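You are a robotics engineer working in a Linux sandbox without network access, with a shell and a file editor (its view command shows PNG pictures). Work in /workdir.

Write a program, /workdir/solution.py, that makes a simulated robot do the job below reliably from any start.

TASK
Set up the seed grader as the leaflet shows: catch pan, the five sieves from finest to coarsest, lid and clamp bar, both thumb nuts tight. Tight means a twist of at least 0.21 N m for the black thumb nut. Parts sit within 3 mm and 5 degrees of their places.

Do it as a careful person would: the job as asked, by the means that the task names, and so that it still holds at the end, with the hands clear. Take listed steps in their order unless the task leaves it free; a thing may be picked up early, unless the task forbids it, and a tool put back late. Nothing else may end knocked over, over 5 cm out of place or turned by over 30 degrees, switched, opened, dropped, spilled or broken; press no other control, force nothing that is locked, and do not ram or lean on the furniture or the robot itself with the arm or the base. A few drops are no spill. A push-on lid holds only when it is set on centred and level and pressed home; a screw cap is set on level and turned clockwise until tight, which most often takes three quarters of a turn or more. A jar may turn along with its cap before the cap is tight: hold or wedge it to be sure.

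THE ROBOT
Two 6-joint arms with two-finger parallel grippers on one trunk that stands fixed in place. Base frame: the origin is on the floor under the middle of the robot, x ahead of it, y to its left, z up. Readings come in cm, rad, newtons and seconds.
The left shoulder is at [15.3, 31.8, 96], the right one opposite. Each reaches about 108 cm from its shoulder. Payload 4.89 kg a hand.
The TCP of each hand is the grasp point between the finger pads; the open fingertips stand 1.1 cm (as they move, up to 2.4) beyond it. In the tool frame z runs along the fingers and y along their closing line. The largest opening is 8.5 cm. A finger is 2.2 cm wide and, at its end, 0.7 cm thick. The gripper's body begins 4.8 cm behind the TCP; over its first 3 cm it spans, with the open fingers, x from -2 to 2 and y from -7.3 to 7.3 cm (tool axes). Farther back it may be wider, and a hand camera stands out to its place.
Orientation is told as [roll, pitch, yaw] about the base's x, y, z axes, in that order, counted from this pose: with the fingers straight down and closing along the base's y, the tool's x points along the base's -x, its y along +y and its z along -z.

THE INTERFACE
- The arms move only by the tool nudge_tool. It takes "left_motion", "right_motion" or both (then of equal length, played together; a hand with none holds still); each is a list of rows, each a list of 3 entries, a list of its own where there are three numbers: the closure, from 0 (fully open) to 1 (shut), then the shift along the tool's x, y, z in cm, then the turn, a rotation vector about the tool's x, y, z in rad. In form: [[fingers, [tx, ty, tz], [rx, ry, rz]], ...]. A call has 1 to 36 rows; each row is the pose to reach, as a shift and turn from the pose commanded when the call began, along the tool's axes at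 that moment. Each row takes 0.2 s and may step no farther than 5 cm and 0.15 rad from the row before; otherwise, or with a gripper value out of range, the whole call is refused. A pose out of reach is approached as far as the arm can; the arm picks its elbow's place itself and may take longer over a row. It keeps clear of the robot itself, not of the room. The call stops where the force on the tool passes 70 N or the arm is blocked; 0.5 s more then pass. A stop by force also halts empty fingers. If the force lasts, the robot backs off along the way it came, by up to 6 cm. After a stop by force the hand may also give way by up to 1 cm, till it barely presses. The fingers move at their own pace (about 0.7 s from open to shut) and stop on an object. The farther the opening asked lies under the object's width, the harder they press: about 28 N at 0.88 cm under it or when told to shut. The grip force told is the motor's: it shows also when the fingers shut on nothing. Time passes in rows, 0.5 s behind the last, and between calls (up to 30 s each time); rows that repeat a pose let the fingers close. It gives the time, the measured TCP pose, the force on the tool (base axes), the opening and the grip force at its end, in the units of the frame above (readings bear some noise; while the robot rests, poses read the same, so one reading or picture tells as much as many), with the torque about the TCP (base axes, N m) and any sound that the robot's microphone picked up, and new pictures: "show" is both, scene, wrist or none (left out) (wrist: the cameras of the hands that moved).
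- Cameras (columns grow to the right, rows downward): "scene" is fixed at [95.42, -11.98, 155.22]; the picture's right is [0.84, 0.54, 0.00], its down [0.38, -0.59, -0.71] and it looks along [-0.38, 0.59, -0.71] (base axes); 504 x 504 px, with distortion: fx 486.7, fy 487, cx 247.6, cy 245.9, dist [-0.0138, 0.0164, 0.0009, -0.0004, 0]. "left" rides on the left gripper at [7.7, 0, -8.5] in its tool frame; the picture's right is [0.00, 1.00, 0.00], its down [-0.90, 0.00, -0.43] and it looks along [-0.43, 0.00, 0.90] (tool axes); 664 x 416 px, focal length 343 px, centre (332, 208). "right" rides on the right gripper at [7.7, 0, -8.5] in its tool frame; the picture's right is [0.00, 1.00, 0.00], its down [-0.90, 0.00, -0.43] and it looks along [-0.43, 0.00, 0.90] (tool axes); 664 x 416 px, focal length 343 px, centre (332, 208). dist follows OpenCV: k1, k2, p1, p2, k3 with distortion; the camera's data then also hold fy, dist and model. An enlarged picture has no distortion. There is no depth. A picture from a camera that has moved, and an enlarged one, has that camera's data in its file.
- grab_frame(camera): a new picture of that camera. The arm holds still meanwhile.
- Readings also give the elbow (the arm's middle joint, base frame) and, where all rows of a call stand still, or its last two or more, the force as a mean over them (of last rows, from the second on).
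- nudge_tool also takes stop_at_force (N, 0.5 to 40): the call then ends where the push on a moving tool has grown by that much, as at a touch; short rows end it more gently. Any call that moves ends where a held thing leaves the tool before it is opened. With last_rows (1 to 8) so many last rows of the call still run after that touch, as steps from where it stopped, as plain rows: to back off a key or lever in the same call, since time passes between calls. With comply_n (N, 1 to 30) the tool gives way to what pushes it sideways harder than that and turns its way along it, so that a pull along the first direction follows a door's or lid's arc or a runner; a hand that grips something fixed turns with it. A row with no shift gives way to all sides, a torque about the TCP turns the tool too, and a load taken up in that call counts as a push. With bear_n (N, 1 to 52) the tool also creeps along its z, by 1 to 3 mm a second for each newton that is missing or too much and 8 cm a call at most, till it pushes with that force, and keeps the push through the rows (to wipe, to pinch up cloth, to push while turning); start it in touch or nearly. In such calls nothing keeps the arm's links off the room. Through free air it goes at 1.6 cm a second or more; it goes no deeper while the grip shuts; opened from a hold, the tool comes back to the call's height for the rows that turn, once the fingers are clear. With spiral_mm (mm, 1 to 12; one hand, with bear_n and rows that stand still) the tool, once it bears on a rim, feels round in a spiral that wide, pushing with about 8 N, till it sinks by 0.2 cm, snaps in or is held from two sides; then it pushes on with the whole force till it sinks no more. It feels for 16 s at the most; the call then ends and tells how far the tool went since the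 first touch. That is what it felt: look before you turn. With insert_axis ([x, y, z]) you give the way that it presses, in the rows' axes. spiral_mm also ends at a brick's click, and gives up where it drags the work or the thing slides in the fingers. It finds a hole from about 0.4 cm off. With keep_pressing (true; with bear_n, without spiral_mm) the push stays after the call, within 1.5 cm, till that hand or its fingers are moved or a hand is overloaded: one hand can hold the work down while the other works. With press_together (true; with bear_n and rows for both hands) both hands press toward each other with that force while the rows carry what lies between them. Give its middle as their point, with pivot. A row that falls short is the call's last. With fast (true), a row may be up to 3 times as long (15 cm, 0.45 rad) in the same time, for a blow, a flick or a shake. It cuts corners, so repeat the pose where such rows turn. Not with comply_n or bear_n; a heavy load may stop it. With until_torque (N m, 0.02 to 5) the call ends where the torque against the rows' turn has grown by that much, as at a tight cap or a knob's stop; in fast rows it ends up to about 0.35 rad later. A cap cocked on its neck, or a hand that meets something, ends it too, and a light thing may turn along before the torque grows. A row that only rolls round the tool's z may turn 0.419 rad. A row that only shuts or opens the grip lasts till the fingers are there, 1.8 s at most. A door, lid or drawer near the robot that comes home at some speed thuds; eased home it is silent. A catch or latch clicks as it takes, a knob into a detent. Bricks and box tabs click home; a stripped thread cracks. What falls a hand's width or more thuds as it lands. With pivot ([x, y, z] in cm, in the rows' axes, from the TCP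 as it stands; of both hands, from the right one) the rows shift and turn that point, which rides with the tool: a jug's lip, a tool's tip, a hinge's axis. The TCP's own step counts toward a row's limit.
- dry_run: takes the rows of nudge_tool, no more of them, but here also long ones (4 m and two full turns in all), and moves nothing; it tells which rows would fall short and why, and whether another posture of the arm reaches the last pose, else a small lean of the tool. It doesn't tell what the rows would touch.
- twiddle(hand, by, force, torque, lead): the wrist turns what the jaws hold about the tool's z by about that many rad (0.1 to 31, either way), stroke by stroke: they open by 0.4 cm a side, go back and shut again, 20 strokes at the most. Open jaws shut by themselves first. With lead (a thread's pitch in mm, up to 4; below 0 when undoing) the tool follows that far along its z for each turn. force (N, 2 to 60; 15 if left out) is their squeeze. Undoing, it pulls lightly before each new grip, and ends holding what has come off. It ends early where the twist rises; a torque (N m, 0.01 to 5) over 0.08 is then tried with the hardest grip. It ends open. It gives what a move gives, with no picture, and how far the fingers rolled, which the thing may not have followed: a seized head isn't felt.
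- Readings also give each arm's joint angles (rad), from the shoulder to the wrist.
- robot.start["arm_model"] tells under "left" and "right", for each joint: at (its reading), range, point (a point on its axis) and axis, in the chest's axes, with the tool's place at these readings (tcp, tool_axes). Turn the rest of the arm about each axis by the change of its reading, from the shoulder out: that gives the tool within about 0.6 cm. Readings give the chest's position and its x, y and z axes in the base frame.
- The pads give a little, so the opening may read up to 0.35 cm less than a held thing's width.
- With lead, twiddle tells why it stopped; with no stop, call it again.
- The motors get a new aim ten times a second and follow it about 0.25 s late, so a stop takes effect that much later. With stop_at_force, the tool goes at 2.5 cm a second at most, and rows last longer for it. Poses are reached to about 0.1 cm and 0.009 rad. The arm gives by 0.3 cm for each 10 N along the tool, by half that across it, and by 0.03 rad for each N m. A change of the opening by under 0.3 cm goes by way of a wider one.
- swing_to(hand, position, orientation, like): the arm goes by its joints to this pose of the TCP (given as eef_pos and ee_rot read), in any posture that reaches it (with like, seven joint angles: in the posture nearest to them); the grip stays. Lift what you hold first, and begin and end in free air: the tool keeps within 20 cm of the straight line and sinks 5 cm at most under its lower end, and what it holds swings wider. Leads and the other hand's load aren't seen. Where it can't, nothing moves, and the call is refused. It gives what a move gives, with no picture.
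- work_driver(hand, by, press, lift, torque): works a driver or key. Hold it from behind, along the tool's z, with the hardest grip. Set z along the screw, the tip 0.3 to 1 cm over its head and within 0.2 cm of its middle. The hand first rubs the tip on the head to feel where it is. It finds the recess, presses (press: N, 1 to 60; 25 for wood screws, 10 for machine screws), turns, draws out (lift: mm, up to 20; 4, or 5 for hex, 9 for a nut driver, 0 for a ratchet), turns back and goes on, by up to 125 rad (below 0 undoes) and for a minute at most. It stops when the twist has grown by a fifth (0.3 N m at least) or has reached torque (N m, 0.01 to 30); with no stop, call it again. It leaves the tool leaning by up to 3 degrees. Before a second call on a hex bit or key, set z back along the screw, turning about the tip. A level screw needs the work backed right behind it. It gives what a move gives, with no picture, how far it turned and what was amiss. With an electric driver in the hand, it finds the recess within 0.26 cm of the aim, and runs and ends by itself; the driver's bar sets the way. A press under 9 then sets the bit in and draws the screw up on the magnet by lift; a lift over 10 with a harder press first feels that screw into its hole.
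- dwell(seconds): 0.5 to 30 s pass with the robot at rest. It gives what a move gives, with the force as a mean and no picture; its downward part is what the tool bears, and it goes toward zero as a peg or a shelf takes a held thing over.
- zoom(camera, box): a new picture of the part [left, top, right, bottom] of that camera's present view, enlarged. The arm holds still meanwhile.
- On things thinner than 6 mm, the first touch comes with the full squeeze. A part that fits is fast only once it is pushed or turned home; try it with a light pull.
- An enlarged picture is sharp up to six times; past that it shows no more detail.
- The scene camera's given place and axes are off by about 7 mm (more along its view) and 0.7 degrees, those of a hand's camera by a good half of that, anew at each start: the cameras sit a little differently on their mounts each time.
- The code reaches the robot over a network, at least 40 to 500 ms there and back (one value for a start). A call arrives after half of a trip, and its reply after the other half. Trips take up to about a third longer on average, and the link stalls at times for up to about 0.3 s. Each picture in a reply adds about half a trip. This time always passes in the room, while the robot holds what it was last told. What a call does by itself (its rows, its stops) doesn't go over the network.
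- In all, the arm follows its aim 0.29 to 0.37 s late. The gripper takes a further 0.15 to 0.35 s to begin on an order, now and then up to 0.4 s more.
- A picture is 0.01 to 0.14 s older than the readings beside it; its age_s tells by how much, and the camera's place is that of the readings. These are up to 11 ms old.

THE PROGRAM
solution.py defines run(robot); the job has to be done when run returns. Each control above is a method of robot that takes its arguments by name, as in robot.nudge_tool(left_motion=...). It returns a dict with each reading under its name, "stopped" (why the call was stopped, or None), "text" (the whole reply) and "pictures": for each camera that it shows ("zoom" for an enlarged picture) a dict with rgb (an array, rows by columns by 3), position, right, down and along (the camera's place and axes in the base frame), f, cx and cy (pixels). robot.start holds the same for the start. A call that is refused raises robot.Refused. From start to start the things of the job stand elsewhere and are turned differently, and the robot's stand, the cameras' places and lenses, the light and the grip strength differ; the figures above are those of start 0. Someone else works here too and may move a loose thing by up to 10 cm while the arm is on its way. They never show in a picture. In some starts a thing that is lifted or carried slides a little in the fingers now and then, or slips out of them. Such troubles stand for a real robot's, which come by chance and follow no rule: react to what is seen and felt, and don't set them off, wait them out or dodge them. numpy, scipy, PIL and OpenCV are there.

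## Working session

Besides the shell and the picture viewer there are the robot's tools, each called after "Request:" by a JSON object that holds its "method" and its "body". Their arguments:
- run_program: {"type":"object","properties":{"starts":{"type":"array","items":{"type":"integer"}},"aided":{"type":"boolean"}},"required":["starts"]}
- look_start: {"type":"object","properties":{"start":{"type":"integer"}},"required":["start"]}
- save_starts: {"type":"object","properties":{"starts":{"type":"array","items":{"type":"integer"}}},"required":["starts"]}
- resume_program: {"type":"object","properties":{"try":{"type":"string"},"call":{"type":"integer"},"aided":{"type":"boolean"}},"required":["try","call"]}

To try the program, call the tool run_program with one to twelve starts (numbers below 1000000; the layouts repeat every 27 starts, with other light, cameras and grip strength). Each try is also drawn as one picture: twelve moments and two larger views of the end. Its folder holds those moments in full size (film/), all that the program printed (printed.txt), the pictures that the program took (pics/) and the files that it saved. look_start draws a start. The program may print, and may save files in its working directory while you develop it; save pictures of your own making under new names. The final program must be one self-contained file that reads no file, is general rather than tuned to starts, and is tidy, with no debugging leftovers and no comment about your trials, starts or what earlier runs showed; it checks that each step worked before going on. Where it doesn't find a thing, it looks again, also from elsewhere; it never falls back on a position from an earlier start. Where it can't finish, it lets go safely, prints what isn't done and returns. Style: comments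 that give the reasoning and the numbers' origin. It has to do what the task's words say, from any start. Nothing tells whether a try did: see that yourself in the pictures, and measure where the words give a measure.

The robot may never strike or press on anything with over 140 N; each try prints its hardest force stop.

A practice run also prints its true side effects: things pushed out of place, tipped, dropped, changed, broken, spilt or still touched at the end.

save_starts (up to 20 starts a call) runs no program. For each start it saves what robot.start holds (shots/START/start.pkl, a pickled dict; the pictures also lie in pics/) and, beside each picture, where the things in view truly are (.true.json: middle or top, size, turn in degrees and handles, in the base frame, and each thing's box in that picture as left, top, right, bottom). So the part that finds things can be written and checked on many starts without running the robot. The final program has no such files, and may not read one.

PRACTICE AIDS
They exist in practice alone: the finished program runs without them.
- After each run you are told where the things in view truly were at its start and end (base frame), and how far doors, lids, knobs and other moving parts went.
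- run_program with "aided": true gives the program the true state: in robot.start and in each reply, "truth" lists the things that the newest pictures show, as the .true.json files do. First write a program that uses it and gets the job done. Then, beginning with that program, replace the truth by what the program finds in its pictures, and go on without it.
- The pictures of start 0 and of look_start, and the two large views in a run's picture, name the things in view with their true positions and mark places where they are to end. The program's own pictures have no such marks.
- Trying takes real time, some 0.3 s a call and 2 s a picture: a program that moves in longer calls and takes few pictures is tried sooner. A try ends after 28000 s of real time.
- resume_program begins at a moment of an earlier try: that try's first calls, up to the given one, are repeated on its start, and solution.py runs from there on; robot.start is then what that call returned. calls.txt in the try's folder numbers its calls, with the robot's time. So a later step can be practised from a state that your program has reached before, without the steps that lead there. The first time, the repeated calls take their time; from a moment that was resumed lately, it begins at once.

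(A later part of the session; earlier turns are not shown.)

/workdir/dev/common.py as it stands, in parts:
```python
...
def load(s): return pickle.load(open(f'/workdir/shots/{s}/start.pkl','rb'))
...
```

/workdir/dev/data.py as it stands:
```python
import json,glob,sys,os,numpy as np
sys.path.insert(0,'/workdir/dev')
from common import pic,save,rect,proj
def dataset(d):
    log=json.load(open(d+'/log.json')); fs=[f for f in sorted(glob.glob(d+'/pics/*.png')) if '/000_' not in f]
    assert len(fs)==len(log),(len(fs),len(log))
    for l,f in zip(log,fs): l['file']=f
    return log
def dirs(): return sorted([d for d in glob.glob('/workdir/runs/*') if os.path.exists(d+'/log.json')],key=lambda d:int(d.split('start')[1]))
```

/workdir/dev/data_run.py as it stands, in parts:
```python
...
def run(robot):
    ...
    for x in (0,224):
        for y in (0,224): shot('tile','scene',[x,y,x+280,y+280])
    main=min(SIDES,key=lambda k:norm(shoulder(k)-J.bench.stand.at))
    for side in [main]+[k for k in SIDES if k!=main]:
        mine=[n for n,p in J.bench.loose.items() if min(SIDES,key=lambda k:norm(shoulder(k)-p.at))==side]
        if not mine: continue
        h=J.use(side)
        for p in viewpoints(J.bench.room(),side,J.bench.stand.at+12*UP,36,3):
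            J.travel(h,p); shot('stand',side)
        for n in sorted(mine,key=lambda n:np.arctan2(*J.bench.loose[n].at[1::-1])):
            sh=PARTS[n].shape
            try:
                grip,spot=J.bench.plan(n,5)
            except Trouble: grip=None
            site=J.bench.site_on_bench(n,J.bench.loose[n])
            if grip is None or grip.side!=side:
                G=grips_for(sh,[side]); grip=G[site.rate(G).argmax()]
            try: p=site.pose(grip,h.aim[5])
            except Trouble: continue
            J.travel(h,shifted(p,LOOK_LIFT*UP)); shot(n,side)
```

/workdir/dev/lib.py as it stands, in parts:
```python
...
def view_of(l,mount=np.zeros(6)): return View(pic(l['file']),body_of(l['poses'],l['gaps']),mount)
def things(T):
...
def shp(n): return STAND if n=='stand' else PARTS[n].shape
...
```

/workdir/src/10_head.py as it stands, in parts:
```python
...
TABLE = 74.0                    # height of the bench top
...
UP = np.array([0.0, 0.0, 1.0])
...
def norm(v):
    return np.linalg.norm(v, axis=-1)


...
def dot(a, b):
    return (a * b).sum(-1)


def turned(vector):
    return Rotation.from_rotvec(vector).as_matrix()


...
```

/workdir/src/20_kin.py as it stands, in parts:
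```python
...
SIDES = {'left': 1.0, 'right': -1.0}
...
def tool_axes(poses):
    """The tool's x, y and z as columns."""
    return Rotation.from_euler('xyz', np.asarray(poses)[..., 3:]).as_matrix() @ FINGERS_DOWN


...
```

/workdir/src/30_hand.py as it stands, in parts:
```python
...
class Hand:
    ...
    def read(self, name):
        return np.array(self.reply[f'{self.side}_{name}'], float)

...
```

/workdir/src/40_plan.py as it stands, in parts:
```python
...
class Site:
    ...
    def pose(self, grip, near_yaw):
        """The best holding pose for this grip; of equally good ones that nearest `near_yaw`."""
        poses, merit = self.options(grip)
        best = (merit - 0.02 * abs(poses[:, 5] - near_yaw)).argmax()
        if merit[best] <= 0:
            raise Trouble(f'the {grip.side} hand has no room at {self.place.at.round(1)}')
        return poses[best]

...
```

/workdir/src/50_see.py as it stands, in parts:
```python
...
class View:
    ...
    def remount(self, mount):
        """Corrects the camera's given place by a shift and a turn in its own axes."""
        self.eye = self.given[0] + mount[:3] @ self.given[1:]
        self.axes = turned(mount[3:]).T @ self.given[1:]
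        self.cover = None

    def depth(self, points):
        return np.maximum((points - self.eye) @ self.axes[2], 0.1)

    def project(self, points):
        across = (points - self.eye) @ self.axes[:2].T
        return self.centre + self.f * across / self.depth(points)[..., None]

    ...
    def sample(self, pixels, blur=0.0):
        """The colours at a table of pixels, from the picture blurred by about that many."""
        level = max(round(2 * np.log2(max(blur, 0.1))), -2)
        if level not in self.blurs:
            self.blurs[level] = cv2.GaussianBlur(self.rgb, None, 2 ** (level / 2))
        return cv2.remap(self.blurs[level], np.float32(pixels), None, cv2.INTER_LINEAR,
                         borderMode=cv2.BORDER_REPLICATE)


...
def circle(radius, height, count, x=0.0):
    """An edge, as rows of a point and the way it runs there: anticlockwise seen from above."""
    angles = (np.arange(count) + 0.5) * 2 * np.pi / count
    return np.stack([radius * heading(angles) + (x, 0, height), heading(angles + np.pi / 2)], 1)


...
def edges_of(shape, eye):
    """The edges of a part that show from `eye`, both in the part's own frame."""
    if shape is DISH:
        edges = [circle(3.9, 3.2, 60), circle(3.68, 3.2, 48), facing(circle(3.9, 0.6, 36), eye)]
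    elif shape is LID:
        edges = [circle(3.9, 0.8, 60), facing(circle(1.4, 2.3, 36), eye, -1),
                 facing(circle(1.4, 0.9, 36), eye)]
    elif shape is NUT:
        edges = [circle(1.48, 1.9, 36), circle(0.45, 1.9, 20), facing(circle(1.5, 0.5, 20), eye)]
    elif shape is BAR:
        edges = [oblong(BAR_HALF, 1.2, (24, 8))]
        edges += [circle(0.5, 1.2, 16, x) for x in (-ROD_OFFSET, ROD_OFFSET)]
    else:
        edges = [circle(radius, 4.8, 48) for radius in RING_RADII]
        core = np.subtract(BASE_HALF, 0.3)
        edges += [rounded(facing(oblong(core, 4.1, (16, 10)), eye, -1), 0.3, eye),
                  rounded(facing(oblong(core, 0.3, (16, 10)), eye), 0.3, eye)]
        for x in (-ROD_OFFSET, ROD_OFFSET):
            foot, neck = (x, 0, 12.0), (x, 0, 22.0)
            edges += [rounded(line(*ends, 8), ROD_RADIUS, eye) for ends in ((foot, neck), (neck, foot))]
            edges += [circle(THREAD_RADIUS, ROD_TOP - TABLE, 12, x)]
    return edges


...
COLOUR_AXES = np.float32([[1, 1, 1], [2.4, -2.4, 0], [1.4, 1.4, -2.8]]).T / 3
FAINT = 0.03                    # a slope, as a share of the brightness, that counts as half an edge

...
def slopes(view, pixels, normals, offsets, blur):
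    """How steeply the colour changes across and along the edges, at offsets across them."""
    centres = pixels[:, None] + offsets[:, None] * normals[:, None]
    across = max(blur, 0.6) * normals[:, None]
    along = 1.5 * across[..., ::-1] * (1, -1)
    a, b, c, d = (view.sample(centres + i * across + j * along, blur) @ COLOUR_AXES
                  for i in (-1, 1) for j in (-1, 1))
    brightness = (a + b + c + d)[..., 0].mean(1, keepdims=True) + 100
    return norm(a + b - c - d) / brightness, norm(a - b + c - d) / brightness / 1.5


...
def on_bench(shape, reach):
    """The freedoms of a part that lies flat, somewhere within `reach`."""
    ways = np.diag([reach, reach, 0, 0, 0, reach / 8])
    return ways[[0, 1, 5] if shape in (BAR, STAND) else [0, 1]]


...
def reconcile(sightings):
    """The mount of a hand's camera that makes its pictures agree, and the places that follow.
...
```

View /workdir/dev/t.png

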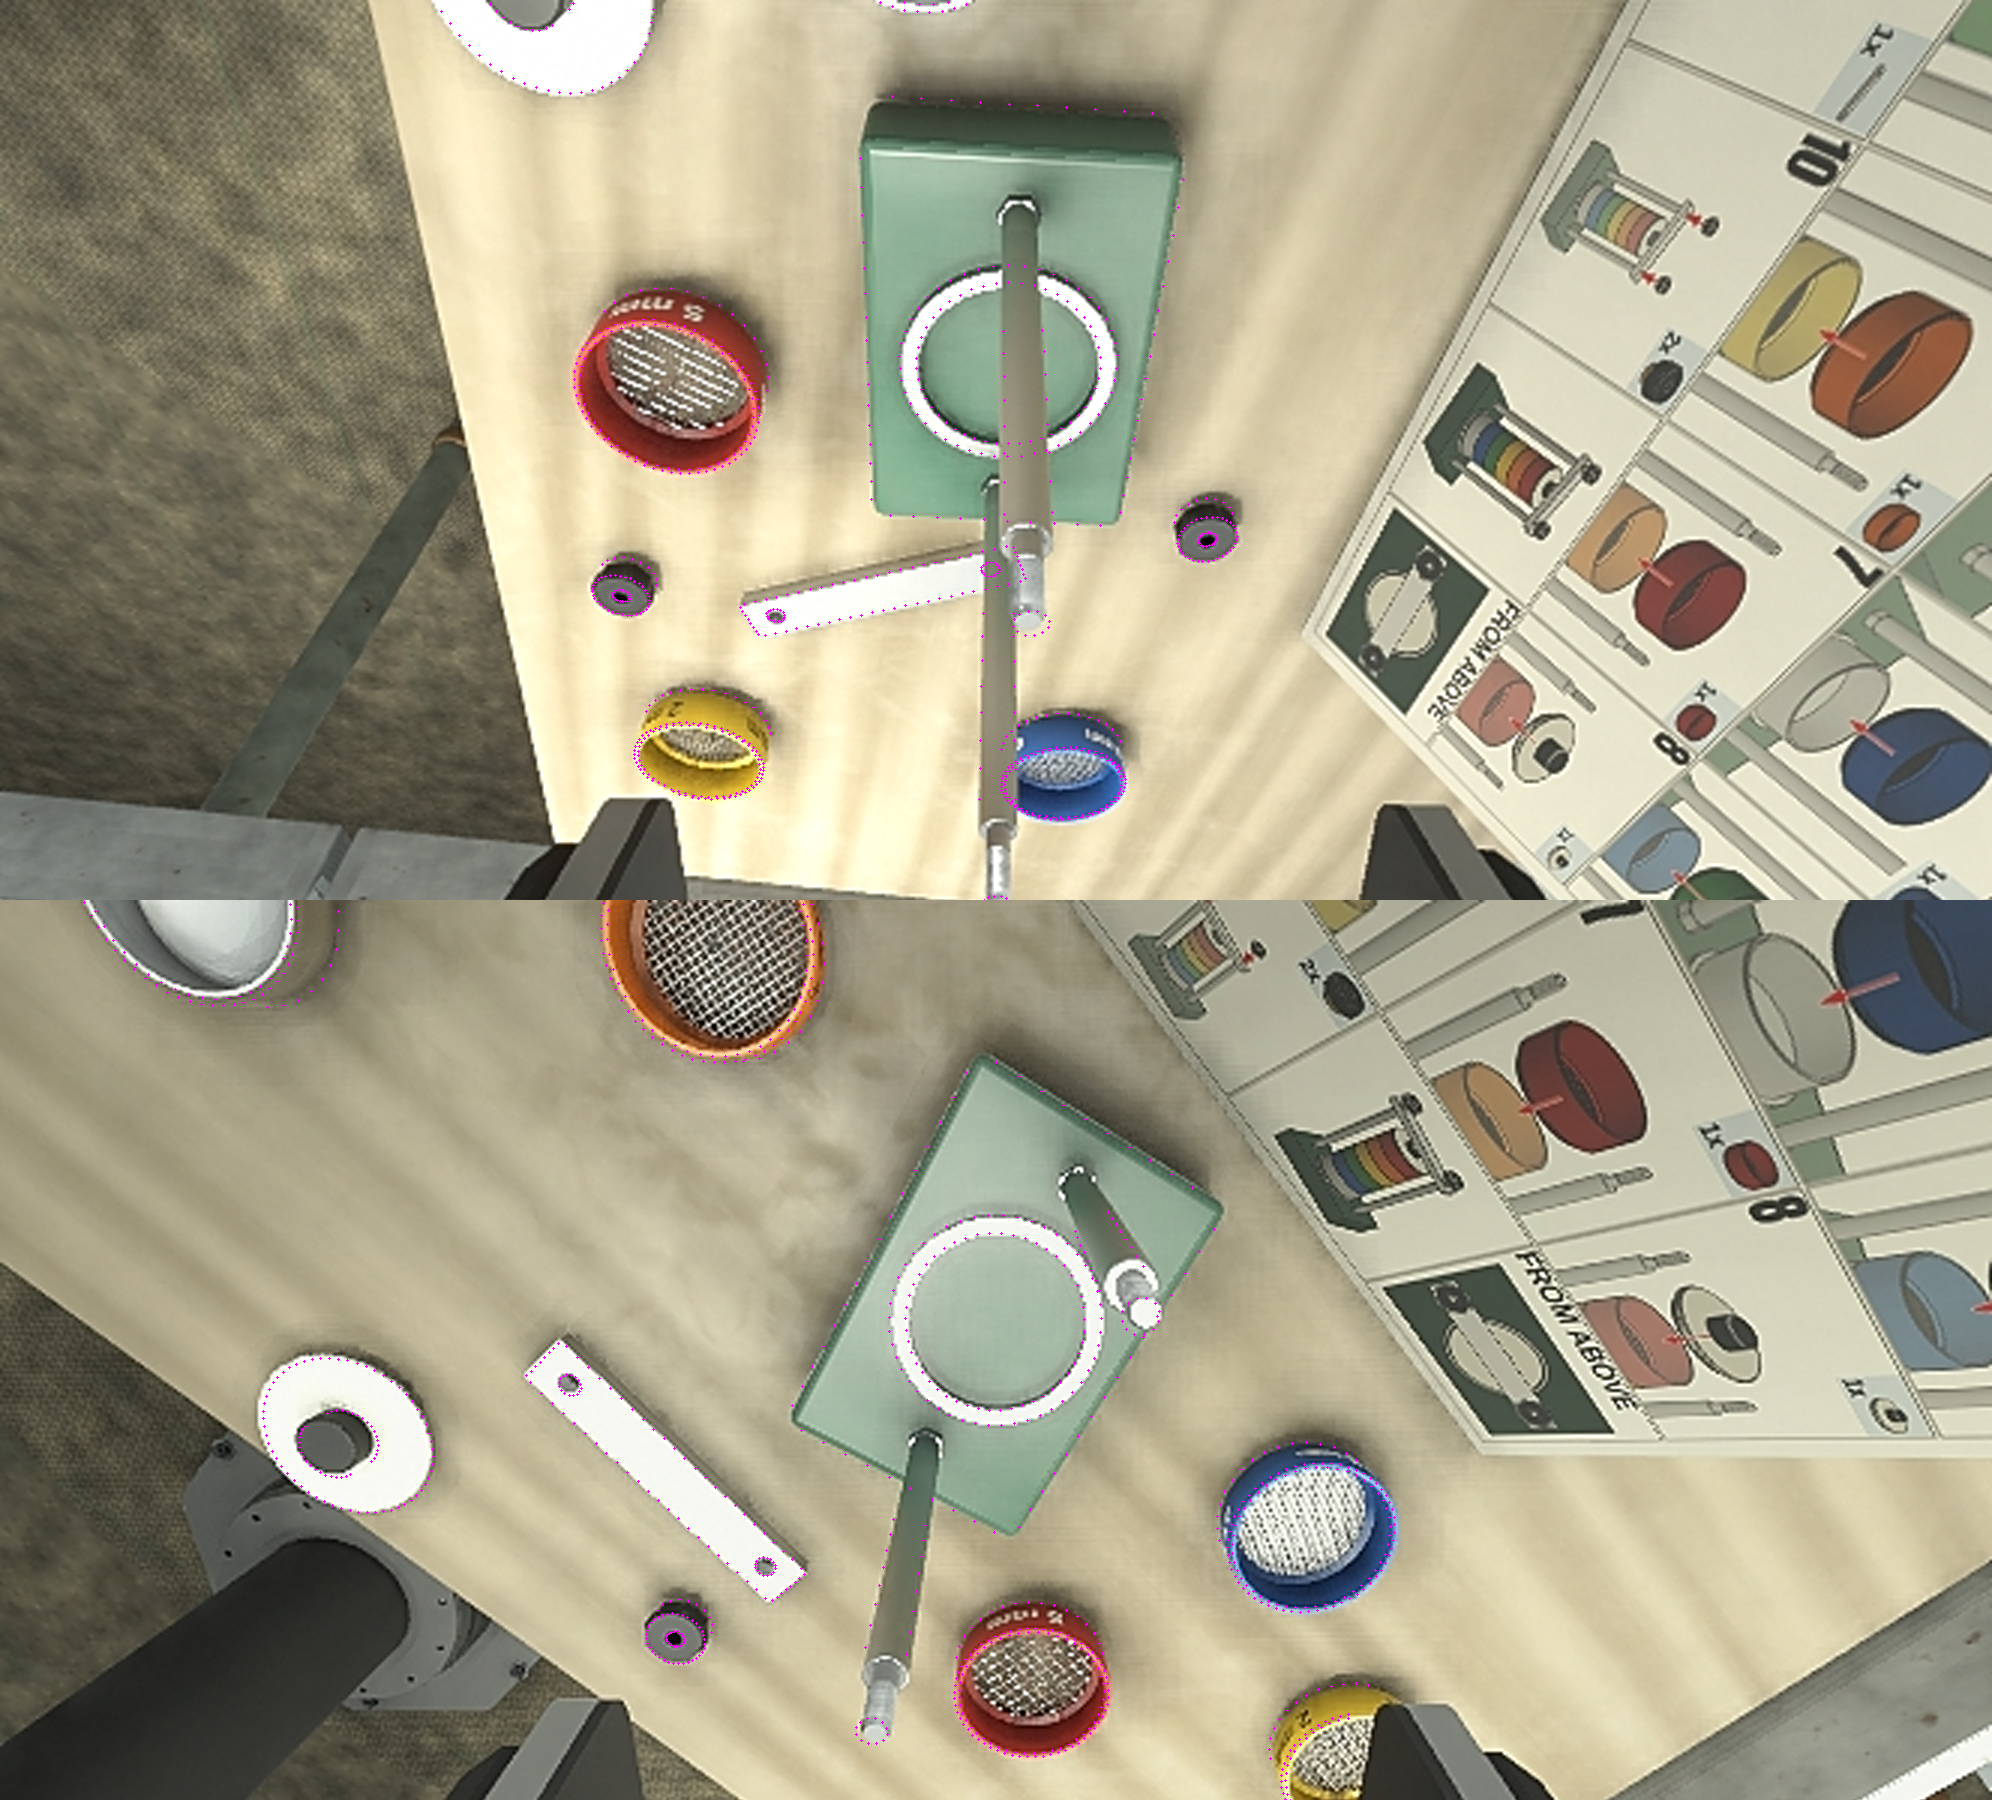

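```bash
cd /workdir/dev && cat > t_dim.py <<'EOF'
from lib import *
from collections import defaultdict
R=defaultdict(list); M={}; sup=defaultdict(list); D=[]
for d in dirs():
    L=dataset(d)
    for side in SIDES:
        ls=[l for l in L if l['cam']==side]
        if not ls: continue
        ms=[]
        for sel in ([l for l in ls if l['tag']=='stand'],ls):
            m=ms[-1] if ms else np.zeros(6); V=[view_of(l) for l in sel]
            for it in range(3):
                S=defaultdict(list)
                for l,v in zip(sel,V):
                    v.remount(m)
                    for n,p in things(l['truth']).items():
                        s=fit(v,shp(n),p.at,turned(p.yaw*UP),on_bench(shp(n),1.5 if it==0 else .6))
                        if s and it==2 and ms: sup[('far ' if v.depth(p.at)>26 else 'near ')+n.split()[-1]].append(s.support)
                        if s and s.support>0.35: S[n,*p.at].append(s)
                m,P,r=reconcile(S)
            ms.append(m)
        M[d,side]=m; D.append(ms[0]-m)
        E=np.array([P[k].at[:2]-k[1:3] for k in P if len(S[k])>2])
        if len(sys.argv)>1: print(d[-8:],side[0],m[:3].round(2),np.degrees(m[3:]).round(2),(ms[0]-m)[:3].round(2),'r %.2f'%r,'rms',np.sqrt((E**2).mean()).round(3))
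        for k in S:
            for s in S[k]:
                v=s.view; at=P[k].at; w=at+s.points@turned(P[k].yaw*UP).T; px=v.project(w); e=dot(s.pixels-px,s.normals)
                dh=dot(v.project(w+.01*UP)-px,s.normals)/.01
                g2=np.stack([dot(v.project(w+.01*a)-px,s.normals)/.01 for a in np.eye(3)[:2]],1)
                for g in set(s.group):
                    i=s.group==g; R[k[0].split()[-1],g].append(np.column_stack([-norm(g2),dh,-np.ones(len(e)),e])[i])
pickle.dump(M,open('/workdir/dev/mounts.pkl','wb'))
A=np.array(list(M.values())); A[:,3:]*=57.3; D=np.array(D); D[:,3:]*=57.3; np.set_printoptions(precision=3,suppress=True)
print('mean mount',A.mean(0),A.std(0)); print('stand-only minus all',D.mean(0),D.std(0))
for k in sorted(sup): print(k,np.percentile(sup[k],[0,5,25,50,90]).round(2),end='; ')
print()
for k in sorted(R):
    X=np.vstack(R[k]); r=least_squares(lambda p:X[:,:3]@p-X[:,3],np.zeros(3),loss='soft_l1',f_scale=.3)
    print(*k,'dr,dh,px',r.x,'mad',np.median(abs(X[:,3])).round(2),np.median(abs(r.fun)).round(2))
EOF
time python3 t_dim.py v
```

```text
7_start0 l [-0.06 -0.16  0.25] [-0.08  0.46  0.  ] [ 0.06 -0.11 -0.44] r 0.33 rms 0.067
7_start1 l [-0.26  0.36  0.58] [0.06 0.08 0.38] [ 0.02  0.08 -0.39] r 0.35 rms 0.062
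7_start1 r [-0.04  0.34  0.42] [ 0.15 -0.26  0.58] [-0.05 -0.11 -0.39] r 0.37 rms 0.058
7_start2 l [0.24 0.24 0.21] [-0.04 -0.15 -0.38] [ 0.01 -0.13 -0.42] r 0.42 rms 0.082
7_start3 l [-0.56  0.39 -0.09] [0.07 0.07 0.07] [-0.01  0.12 -0.46] r 0.48 rms 0.042
7_start3 r [-0.4   0.08 -0.09] [-0.1   0.03  0.11] [-0.1  -0.05 -0.35] r 0.36 rms 0.051
7_start4 l [-0.03  0.2  -0.4 ] [-0.2  -0.21 -0.37] [-0.1  -0.1  -0.37] r 0.37 rms 0.113
7_start4 r [ 0.3  -0.    0.58] [ 0.17 -0.17  0.07] [-0.04  0.12 -0.42] r 0.40 rms 0.065
7_start5 l [-0.36 -0.15 -0.97] [ 0.04 -0.03 -0.48] [-0.05  0.08 -0.41] r 0.39 rms 0.09
7_start5 r [-0.39  0.2  -0.79] [-0.16  0.28 -0.21] [ 0.09  0.06 -0.38] r 0.38 rms 0.063
7_start6 l [-0.3  -0.28  0.55] [-0.09 -0.38 -0.16] [-0.07  0.21 -0.37] r 0.36 rms 0.115
7_start6 r [0.11 0.41 0.01] [ 0.45  0.15 -0.24] [-0.02  0.01 -0.35] r 0.40 rms 0.095
6_start7 l [0.13 0.27 0.82] [ 0.71 -0.05  0.  ] [ 0.03  0.05 -0.4 ] r 0.42 rms 0.098
6_start7 r [0.48 0.01 0.47] [0.11 0.19 0.27] [-0.05  0.14 -0.34] r 0.39 rms 0.052
7_start8 l [-0.16  0.34 -0.42] [ 0.09  0.01 -0.23] [-0.05  0.11 -0.3 ] r 0.35 rms 0.061
7_start8 r [-0.36  0.2  -0.22] [ 0.27 -0.38 -0.49] [-0.07  0.08 -0.34] r 0.32 rms 0.05
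7_start9 l [-0.12 -0.16 -0.74] [0.3  0.26 0.1 ] [-0.03  0.19 -0.36] r 0.38 rms 0.077
7_start9 r [0.01 0.08 0.42] [-0.29 -0.58 -0.05] [ 0.04 -0.04 -0.39] r 0.37 rms 0.058
_start10 l [ 0.1  -0.5   0.04] [-0.3  -0.17  0.05] [ 0.12  0.07 -0.42] r 0.41 rms 0.065
_start10 r [-0.17 -0.03 -0.41] [ 0.55 -0.12  0.32] [-0.06  0.   -0.39] r 0.36 rms 0.054
_start11 l [-0.12 -0.1   0.06] [0.23 0.25 0.05] [ 0.03  0.13 -0.44] r 0.43 rms 0.16
_start11 r [ 0.1  -0.07  0.05] [ 0.18 -0.5  -0.23] [-0.01  0.04 -0.38] r 0.37 rms 0.119
_start12 l [0.07 0.26 0.98] [-0.04 -0.08 -0.06] [ 0.   -0.01 -0.45] r 0.34 rms 0.063
_start16 l [-0.42 -0.1  -0.18] [-0.17 -0.3  -0.2 ] [ 0.    0.15 -0.37] r 0.45 rms 0.035
_start16 r [ 0.11 -0.21  0.11] [ 0.59  0.13 -0.29] [ 0.02  0.03 -0.45] r 0.45 rms 0.056
_start22 l [-0.01  0.11 -0.2 ] [ 0.52 -0.21 -0.21] [ 0.01  0.06 -0.36] r 0.33 rms 0.078
_start24 l [ 0.17 -0.13  0.32] [-0.27 -0.44  0.01] [ 0.05  0.27 -0.35] r 0.39 rms 0.115
_start24 r [-0.09  0.03  0.61] [-0.   -0.15 -0.43] [-0.11  0.09 -0.36] r 0.36 rms 0.078
mean mount [-0.072  0.057  0.07   0.097 -0.081 -0.072] [0.242 0.225 0.478 0.271 0.251 0.261]
stand-only minus all [-0.012  0.054 -0.388 -0.015  0.023 -0.044] [0.056 0.097 0.038 0.125 0.091 0.209]
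far bar [0.58 0.67 0.8  0.85 0.91]; far lid [0.56 0.77 0.89 0.93 0.96]; far nut [0.25 0.53 0.61 0.68 0.75]; far pan [0.42 0.55 0.62 0.68 0.77]; far sieve [0.44 0.5  0.56 0.61 0.69]; far stand [0.53 0.59 0.64 0.67 0.72]; near bar [0.76 0.82 0.88 0.91 0.94]; near lid [0.72 0.79 0.85 0.9  0.95]; near nut [0.4  0.42 0.46 0.5  0.56]; near pan [0.54 0.58 0.69 0.76 0.83]; near sieve [0.44 0.58 0.65 0.72 0.81]; near stand [0.52 0.55 0.64 0.76 0.76]; 
bar 0 dr,dh,px [-0.032 -0.017  0.332] mad 0.23 0.19
bar 1 dr,dh,px [ 0.026 -0.015 -0.78 ] mad 0.53 0.21
bar 2 dr,dh,px [ 0.025 -0.017 -0.749] mad 0.52 0.2
lid 0 dr,dh,px [0.004 0.023 0.124] mad 0.24 0.21
lid 1 dr,dh,px [-0.015  0.022 -0.253] mad 0.34 0.18
lid 2 dr,dh,px [ 0.007  0.05  -0.427] mad 0.54 0.16
nut 0 dr,dh,px [-0.039 -0.01  -0.098] mad 0.61 0.37
nut 1 dr,dh,px [ 0.004 -0.012 -0.722] mad 0.69 0.25
nut 2 dr,dh,px [ 0.031  0.054 -0.764] mad 0.78 0.41
pan 0 dr,dh,px [-0.034  0.001  0.335] mad 0.25 0.2
pan 1 dr,dh,px [ 0.038 -0.    -0.564] mad 0.41 0.26
pan 2 dr,dh,px [ 0.019  0.03  -0.07 ] mad 0.3 0.27
sieve 0 dr,dh,px [ 0.021 -0.007 -0.499] mad 0.38 0.4
sieve 1 dr,dh,px [ 0.005  0.015 -0.042] mad 0.34 0.32
sieve 2 dr,dh,px [ 0.023 -0.01  -0.401] mad 0.26 0.23
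stand 0 dr,dh,px [-0.02   0.129 -0.483] mad 0.56 0.19
stand 1 dr,dh,px [-0.07   0.135 -0.065] mad 0.52 0.19
stand 2 dr,dh,px [ 0.004 -0.187 -0.058] mad 0.38 0.17
stand 3 dr,dh,px [ 0.128  0.305 -1.138] mad 0.52 0.28
stand 4 dr,dh,px [ -0.006 -15.424   0.201] mad 0.37 0.32
stand 5 dr,dh,px [  0.024 -16.542  -0.056] mad 0.41 0.36
stand 6 dr,dh,px [-0.06  -0.041 -0.389] mad 1.13 0.39
stand 7 dr,dh,px [ -0.046 -13.106   0.807] mad 0.4 0.33
stand 8 dr,dh,px [ 0.007 -6.819  0.086] mad 0.35 0.29
stand 9 dr,dh,px [-0.043 -0.017 -0.517] mad 1.14 0.4
real	1m48.840s
user	3m26.998s
sys	0m0.951s
```

```bash
cd /workdir && python3 - <<'EOF'
s=open('src/50_see.py').read()
s=s.replace("self.blurs[level] = cv2.GaussianBlur(self.rgb, None, 2 ** (level / 2))","self.blurs[level] = cv2.GaussianBlur((self.rgb / 255) ** 2.2, None, 2 ** (level / 2))")
s=s.replace("mean(1, keepdims=True) + 100","mean(1, keepdims=True) + 0.1").replace("FAINT = 0.03 ","FAINT = 0.06 ")
s=s.replace("circle(radius, 4.8, 48)","circle(radius, 4.9, 48)").replace("circle(1.48, 1.9, 36)","circle(1.45, 1.9, 36)").replace("circle(3.68, 3.2, 48)","circle(3.7, 3.2, 48)")
open('src/50_see.py','w').write(s)
s=open('dev/lib.py').read()
open('dev/lib.py','w').write("import os; os.environ['OMP_NUM_THREADS']=os.environ['OPENBLAS_NUM_THREADS']='1'\n"+s)
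EOF
cd dev; time python3 t_dim.py
```

```text
mean mount [-0.073  0.065  0.073  0.11  -0.08  -0.065] [0.243 0.225 0.474 0.273 0.246 0.256]
stand-only minus all [-0.011  0.059 -0.386 -0.011  0.014 -0.004] [0.058 0.077 0.048 0.102 0.117 0.324]
far bar [0.59 0.71 0.85 0.88 0.93]; far lid [0.65 0.83 0.92 0.95 0.96]; far nut [0.27 0.59 0.7  0.74 0.8 ]; far pan [0.45 0.56 0.63 0.69 0.77]; far sieve [0.43 0.5  0.57 0.62 0.7 ]; far stand [0.48 0.58 0.63 0.66 0.7 ]; near bar [0.8  0.8  0.87 0.91 0.95]; near lid [0.83 0.86 0.92 0.93 0.95]; near nut [0.51 0.53 0.6  0.63 0.69]; near pan [0.46 0.56 0.63 0.7  0.82]; near sieve [0.39 0.56 0.65 0.7  0.83]; near stand [0.5  0.51 0.57 0.63 0.69]; 
bar 0 dr,dh,px [-0.033 -0.017  0.275] mad 0.23 0.2
bar 1 dr,dh,px [ 0.028 -0.015 -0.693] mad 0.44 0.19
bar 2 dr,dh,px [ 0.027 -0.018 -0.687] mad 0.44 0.18
lid 0 dr,dh,px [0.001 0.023 0.043] mad 0.22 0.2
lid 1 dr,dh,px [-0.01   0.017 -0.196] mad 0.25 0.17
lid 2 dr,dh,px [ 0.001  0.04  -0.21 ] mad 0.36 0.14
nut 0 dr,dh,px [-0.041 -0.006  0.083] mad 0.49 0.3
nut 1 dr,dh,px [ 0.002 -0.01  -0.476] mad 0.46 0.19
nut 2 dr,dh,px [ 0.022  0.078 -0.399] mad 0.59 0.4
pan 0 dr,dh,px [-0.025  0.002  0.25 ] mad 0.24 0.21
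pan 1 dr,dh,px [ 0.021 -0.004 -0.372] mad 0.48 0.34
pan 2 dr,dh,px [ 0.031  0.041 -0.113] mad 0.36 0.3
sieve 0 dr,dh,px [ 0.01  -0.001 -0.208] mad 0.31 0.33
sieve 1 dr,dh,px [-0.007  0.013  0.034] mad 0.39 0.39
sieve 2 dr,dh,px [ 0.027  0.014 -0.293] mad 0.35 0.33
stand 0 dr,dh,px [-0.002  0.064 -0.578] mad 0.54 0.18
stand 1 dr,dh,px [-0.055  0.063 -0.282] mad 0.69 0.18
stand 2 dr,dh,px [ 0.008 -0.155 -0.086] mad 0.34 0.17
stand 3 dr,dh,px [ 0.017  0.162 -0.35 ] mad 0.5 0.32
stand 4 dr,dh,px [ -0.014 -12.622   0.366] mad 0.38 0.27
stand 5 dr,dh,px [  0.01  -12.8     0.117] mad 0.41 0.35
stand 6 dr,dh,px [-0.052 -0.034 -0.464] mad 1.15 0.39
stand 7 dr,dh,px [-0.017 -8.509  0.459] mad 0.41 0.32
stand 8 dr,dh,px [-0.022 -7.074  0.484] mad 0.38 0.3
stand 9 dr,dh,px [-0.024 -0.027 -0.839] mad 1.18 0.38
real	1m36.395s
user	1m35.124s
sys	0m0.542s
```

```bash
cd /workdir/dev && cat > t_int.py <<'EOF'
from lib import *
from collections import defaultdict
M=pickle.load(open('/workdir/dev/mounts.pkl','rb')); np.set_printoptions(precision=2,suppress=True,linewidth=200)
for (d,side),m in list(M.items())[::3]:
    L=dataset(d); ls=[l for l in L if l['cam']==side]; V=[view_of(l,m) for l in ls]; S=defaultdict(list)
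    for l,v in zip(ls,V):
        for n,p in things(l['truth']).items():
            s=fit(v,shp(n),p.at,turned(p.yaw*UP),on_bench(shp(n),.6))
            if s and s.support>0.35: S[n,*p.at].append(s)
    f0=V[0].f; c0=V[0].centre.copy(); K=list(S)
    def mis(x,mode):
        out=[x[:6]*.1,x[6:10]*.01]; E=x[10+3*len(K):].reshape(-1,6)
        for i,v in enumerate(V):
            v.remount(x[:6]); v.f=f0+x[6]; v.centre=c0+x[7:9]
            if len(E): v.eye=v.eye+E[i,:3]; v.axes=v.axes@turned(E[i,3:]/57.3).T
        out.append(E.ravel()*3)
        if mode!=1: out.append(x[6:10]*1e3)
        for k,(a,b,y) in zip(K,x[10:10+3*len(K)].reshape(-1,3)):
            out.append([y/.02])
            for s in S[k]:
                px=s.view.project((a,b,TABLE)+s.points@(turned(y*UP)@S[k][0].axes).T); q=(px-c0)/f0; px=px+x[9]*q*dot(q,q)[:,None]
                out.append(dot(px-s.pixels,s.normals))
        return np.concatenate(out)
    x0=np.concatenate([m,np.zeros(4)]+[(*k[1:3],0) for k in K])
    for mode in (0,1,2):
        r=least_squares(mis,np.append(x0,np.zeros(6*len(V)*(mode==2))),args=(mode,),x_scale='jac',loss='soft_l1',f_scale=.5,max_nfev=12); x=r.x
        E=np.array([x[10+3*i:12+3*i]-k[1:3] for i,k in enumerate(K) if len(S[k])>2])
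        print(d[-8:],side[0],f0,x[:3],x[3:6]*57.3,x[6:10],'mad %.3f rms %.3f'%(np.median(abs(r.fun)),np.sqrt((E**2).mean())),E.mean(0))
    E=x[10+3*len(K):].reshape(-1,6); print('    ',E[:,2],E.std(0))
EOF
time python3 t_int.py
```

```text
7_start0 l 343.4 [-0.07 -0.16  0.25] [-0.06  0.48 -0.01] [ 0.  0. -0.  0.] mad 0.388 rms 0.067 [-0.06  0.06]
7_start0 l 343.4 [-0.07 -0.15  0.19] [ 0.1   0.52 -0.01] [-0.08  0.28 -0.98  2.29] mad 0.354 rms 0.066 [-0.06  0.06]
7_start0 l 343.4 [-0.05 -0.27  0.08] [-0.17  0.57 -0.05] [-0.  0. -0. -0.] mad 0.247 rms 0.135 [-0.06 -0.01]
     [ 0.06  0.09  0.09  0.1  -0.06  0.14 -0.04 -0.06 -0.03 -0.15 -0.08 -0.07 -0.08] [0.13 0.13 0.09 0.16 0.13 0.04]
7_start2 l 343.4 [0.26 0.26 0.18] [-0.01 -0.18 -0.34] [-0.  0.  0.  0.] mad 0.458 rms 0.094 [0.06 0.11]
7_start2 l 343.4 [0.26 0.27 0.21] [-0.02 -0.15 -0.33] [-0.8   0.24  0.12  0.37] mad 0.466 rms 0.097 [0.06 0.11]
7_start2 l 343.4 [0.26 0.19 0.02] [-0.21 -0.2  -0.28] [-0.  0. -0. -0.] mad 0.325 rms 0.133 [0.03 0.07]
     [ 0.11  0.04  0.06  0.06  0.01 -0.05 -0.03  0.08 -0.02 -0.03 -0.01 -0.13 -0.05] [0.14 0.14 0.06 0.13 0.14 0.44]
7_start4 l 343.4 [ 0.01  0.21 -0.41] [-0.19 -0.26 -0.36] [-0.  0. -0. -0.] mad 0.367 rms 0.117 [ 0.15 -0.02]
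7_start4 l 343.4 [ 0.08  0.16 -0.38] [ 0.08 -0.17 -0.37] [-0.85  1.22 -2.21  0.18] mad 0.362 rms 0.125 [ 0.15 -0.01]
7_start4 l 343.4 [-0.01  0.13 -0.57] [-0.36 -0.22 -0.4 ] [ 0. -0. -0. -0.] mad 0.297 rms 0.143 [ 0.11 -0.08]
     [ 0.14  0.17  0.01 -0.06  0.   -0.04 -0.2 ] [0.05 0.04 0.12 0.1  0.13 0.07]
7_start5 r 343.4 [-0.39  0.18 -0.79] [-0.19  0.27 -0.21] [ 0. -0.  0.  0.] mad 0.407 rms 0.066 [ 0.04 -0.08]
7_start5 r 343.4 [-0.4   0.21 -0.85] [-0.2   0.27 -0.19] [-0.   -0.11  0.43  2.27] mad 0.406 rms 0.064 [ 0.04 -0.07]
7_start5 r 343.4 [-0.36  0.18 -0.88] [-0.17  0.26 -0.2 ] [-0.  0.  0.  0.] mad 0.301 rms 0.081 [ 0.02 -0.03]
     [ 0.16  0.16  0.16  0.06  0.1   0.07  0.02  0.01  0.28 -0.05] [0.05 0.09 0.09 0.07 0.08 0.07]
6_start7 l 343.4 [0.13 0.3  0.81] [ 0.73 -0.05  0.  ] [-0.  0.  0.  0.] mad 0.408 rms 0.103 [0.06 0.12]
6_start7 l 343.4 [0.14 0.3  0.82] [ 0.75 -0.01 -0.02] [-1.29  0.29 -0.08  2.27] mad 0.376 rms 0.098 [0.06 0.1 ]
6_start7 l 343.4 [0.14 0.3  0.79] [ 0.74 -0.03 -0.01] [-0. -0.  0.  0.] mad 0.366 rms 0.047 [0.03 0.01]
     [ 0.01 -0.02 -0.    0.05  0.05  0.01] [0.01 0.04 0.03 0.04 0.04 0.04]
7_start8 r 343.4 [-0.34  0.18 -0.25] [ 0.25 -0.41 -0.46] [ 0. -0. -0.  0.] mad 0.350 rms 0.057 [ 0.03 -0.04]
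7_start8 r 343.4 [-0.35  0.16 -0.28] [ 0.39 -0.41 -0.49] [ 0.13 -0.09 -1.08  0.71] mad 0.338 rms 0.062 [ 0.03 -0.05]
7_start8 r 343.4 [-0.34  0.2  -0.27] [ 0.27 -0.39 -0.42] [-0.  0. -0. -0.] mad 0.289 rms 0.060 [ 0.02 -0.01]
     [ 0.05  0.04  0.03  0.08  0.07  0.05 -0.    0.01 -0.02] [0.01 0.03 0.03 0.04 0.02 0.05]
_start10 l 343.4 [ 0.12 -0.49  0.02] [-0.29 -0.2   0.08] [-0.  0.  0.  0.] mad 0.426 rms 0.071 [-0.08  0.02]
_start10 l 343.4 [ 0.15 -0.49  0.02] [-0.33 -0.03  0.06] [-0.18  1.43  0.23 -0.05] mad 0.418 rms 0.076 [-0.09  0.01]
_start10 l 343.4 [ 0.06 -0.48 -0.1 ] [-0.33 -0.1   0.01] [-0.  0.  0. -0.] mad 0.335 rms 0.099 [-0.   -0.07]
     [ 0.06  0.02  0.07 -0.01 -0.05 -0.1 ] [0.07 0.06 0.06 0.21 0.08 0.09]
_start11 r 343.4 [ 0.08 -0.1   0.  ] [ 0.15 -0.46 -0.25] [-0.  0. -0.  0.] mad 0.418 rms 0.121 [0.15 0.01]
_start11 r 343.4 [ 0.1  -0.14  0.  ] [ 0.3  -0.47 -0.22] [-0.83  0.19 -1.4   1.3 ] mad 0.389 rms 0.118 [0.14 0.01]
_start11 r 343.4 [ 0.1  -0.07 -0.02] [ 0.21 -0.49 -0.23] [-0.  0. -0. -0.] mad 0.314 rms 0.075 [0.07 0.02]
     [ 0.09  0.02  0.08  0.08  0.02  0.04  0.09 -0.01 -0.06] [0.03 0.04 0.05 0.04 0.03 0.07]
_start16 r 343.4 [ 0.13 -0.22  0.1 ] [ 0.58  0.11 -0.27] [ 0.  0. -0.  0.] mad 0.474 rms 0.057 [-0.04  0.05]
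_start16 r 343.4 [ 0.18 -0.28  0.09] [ 0.9   0.2  -0.32] [-0.52  1.05 -2.65  0.97] mad 0.441 rms 0.060 [-0.05  0.02]
_start16 r 343.4 [ 0.26 -0.31 -0.12] [ 0.55  0.05 -0.13] [-0.  0.  0.  0.] mad 0.346 rms 0.150 [-0.05 -0.03]
     [ 0.02  0.06  0.07 -0.02 -0.02 -0.05 -0.03 -0.05 -0.07  0.02] [0.09 0.16 0.05 0.12 0.22 0.08]
_start24 r 343.4 [-0.05  0.03  0.58] [-0.01 -0.2  -0.41] [ 0.  0. -0.  0.] mad 0.394 rms 0.086 [-0.01 -0.11]
_start24 r 343.4 [-0.04  0.01  0.54] [ 0.08 -0.13 -0.43] [ 0.13  0.61 -0.72  0.69] mad 0.383 rms 0.091 [-0.01 -0.11]
_start24 r 343.4 [-0.06 -0.01  0.4 ] [-0.1  -0.12 -0.39] [-0. -0. -0. -0.] mad 0.298 rms 0.155 [ 0.01 -0.12]
     [ 0.11  0.05  0.1  -0.07 -0.1   0.03 -0.12  0.14 -0.23] [0.09 0.14 0.12 0.21 0.17 0.05]
real	0m30.557s
user	0m30.349s
sys	0m0.160s
```

```bash
cd /workdir/dev && python3 - <<'EOF'
from lib import *
np.set_printoptions(precision=2,suppress=True,linewidth=200)
for d in dirs()[:9]:
    L=[l for l in dataset(d) if l['cam']=='left']; A=[]
    for l in L:
        p=pic(l['file']); pose=np.array(l['poses']['left']); R=tool_axes(pose); C=np.array([p['right'],p['down'],p['along']])@R
        if not A: C0=C
        A.append([*((p['position']-pose[:3])@R),*Rotation.from_matrix(C0.T@C).as_rotvec()*57.3,p['age_s']])
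    print(d[-8:],np.mean(A,0),np.std(A,0))
print(C0)
EOF
```

```text
7_start0 [ 7.66  0.04 -8.46  0.05  0.08 -0.05  0.03] [0.05 0.04 0.03 0.06 0.04 0.03 0.01]
7_start1 [ 7.7   0.03 -8.47 -0.09 -0.11 -0.05  0.04] [0.06 0.04 0.02 0.05 0.06 0.05 0.01]
7_start2 [ 7.65  0.03 -8.45 -0.07  0.07  0.02  0.03] [0.05 0.06 0.02 0.08 0.06 0.03 0.01]
7_start3 [ 7.72  0.01 -8.46  0.01  0.05 -0.01  0.09] [0.05 0.03 0.02 0.03 0.04 0.04 0.01]
7_start4 [ 7.61 -0.   -8.43 -0.03  0.1   0.01  0.11] [0.05 0.06 0.03 0.05 0.05 0.05 0.01]
7_start5 [ 7.64 -0.02 -8.44 -0.02 -0.16 -0.02  0.04] [0.02 0.06 0.03 0.05 0.1  0.03 0.01]
7_start6 [ 7.69  0.04 -8.44  0.03 -0.06  0.09  0.04] [0.04 0.06 0.03 0.04 0.05 0.04 0.01]
6_start7 [ 7.63 -0.01 -8.45  0.02 -0.06 -0.05  0.03] [0.07 0.07 0.04 0.04 0.04 0.03 0.01]
7_start8 [ 7.68 -0.04 -8.43 -0.08 -0.   -0.06  0.04] [0.03 0.05 0.02 0.04 0.03 0.03 0.01]
[[ 0.    1.   -0.  ]
 [-0.9   0.   -0.43]
 [-0.43  0.    0.9 ]]
```

```bash
cd /workdir && sed -i "s/J.travel(h,p); shot('stand',side)/J.travel(h,p); h.rest(3); shot('stand',side)/; s/J.travel(h,shifted(p,LOOK_LIFT\*UP)); shot(n,side)/J.travel(h,shifted(p,LOOK_LIFT*UP)); h.rest(3); shot(n,side)/" dev/data_run.py && cat src/[1-4]*.py dev/stub.py dev/data_run.py > solution.py; tail -3 solution.py
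```

```text
            try: p=site.pose(grip,h.aim[5])
            except Trouble: continue
            J.travel(h,shifted(p,LOOK_LIFT*UP)); h.rest(3); shot(n,side)
```

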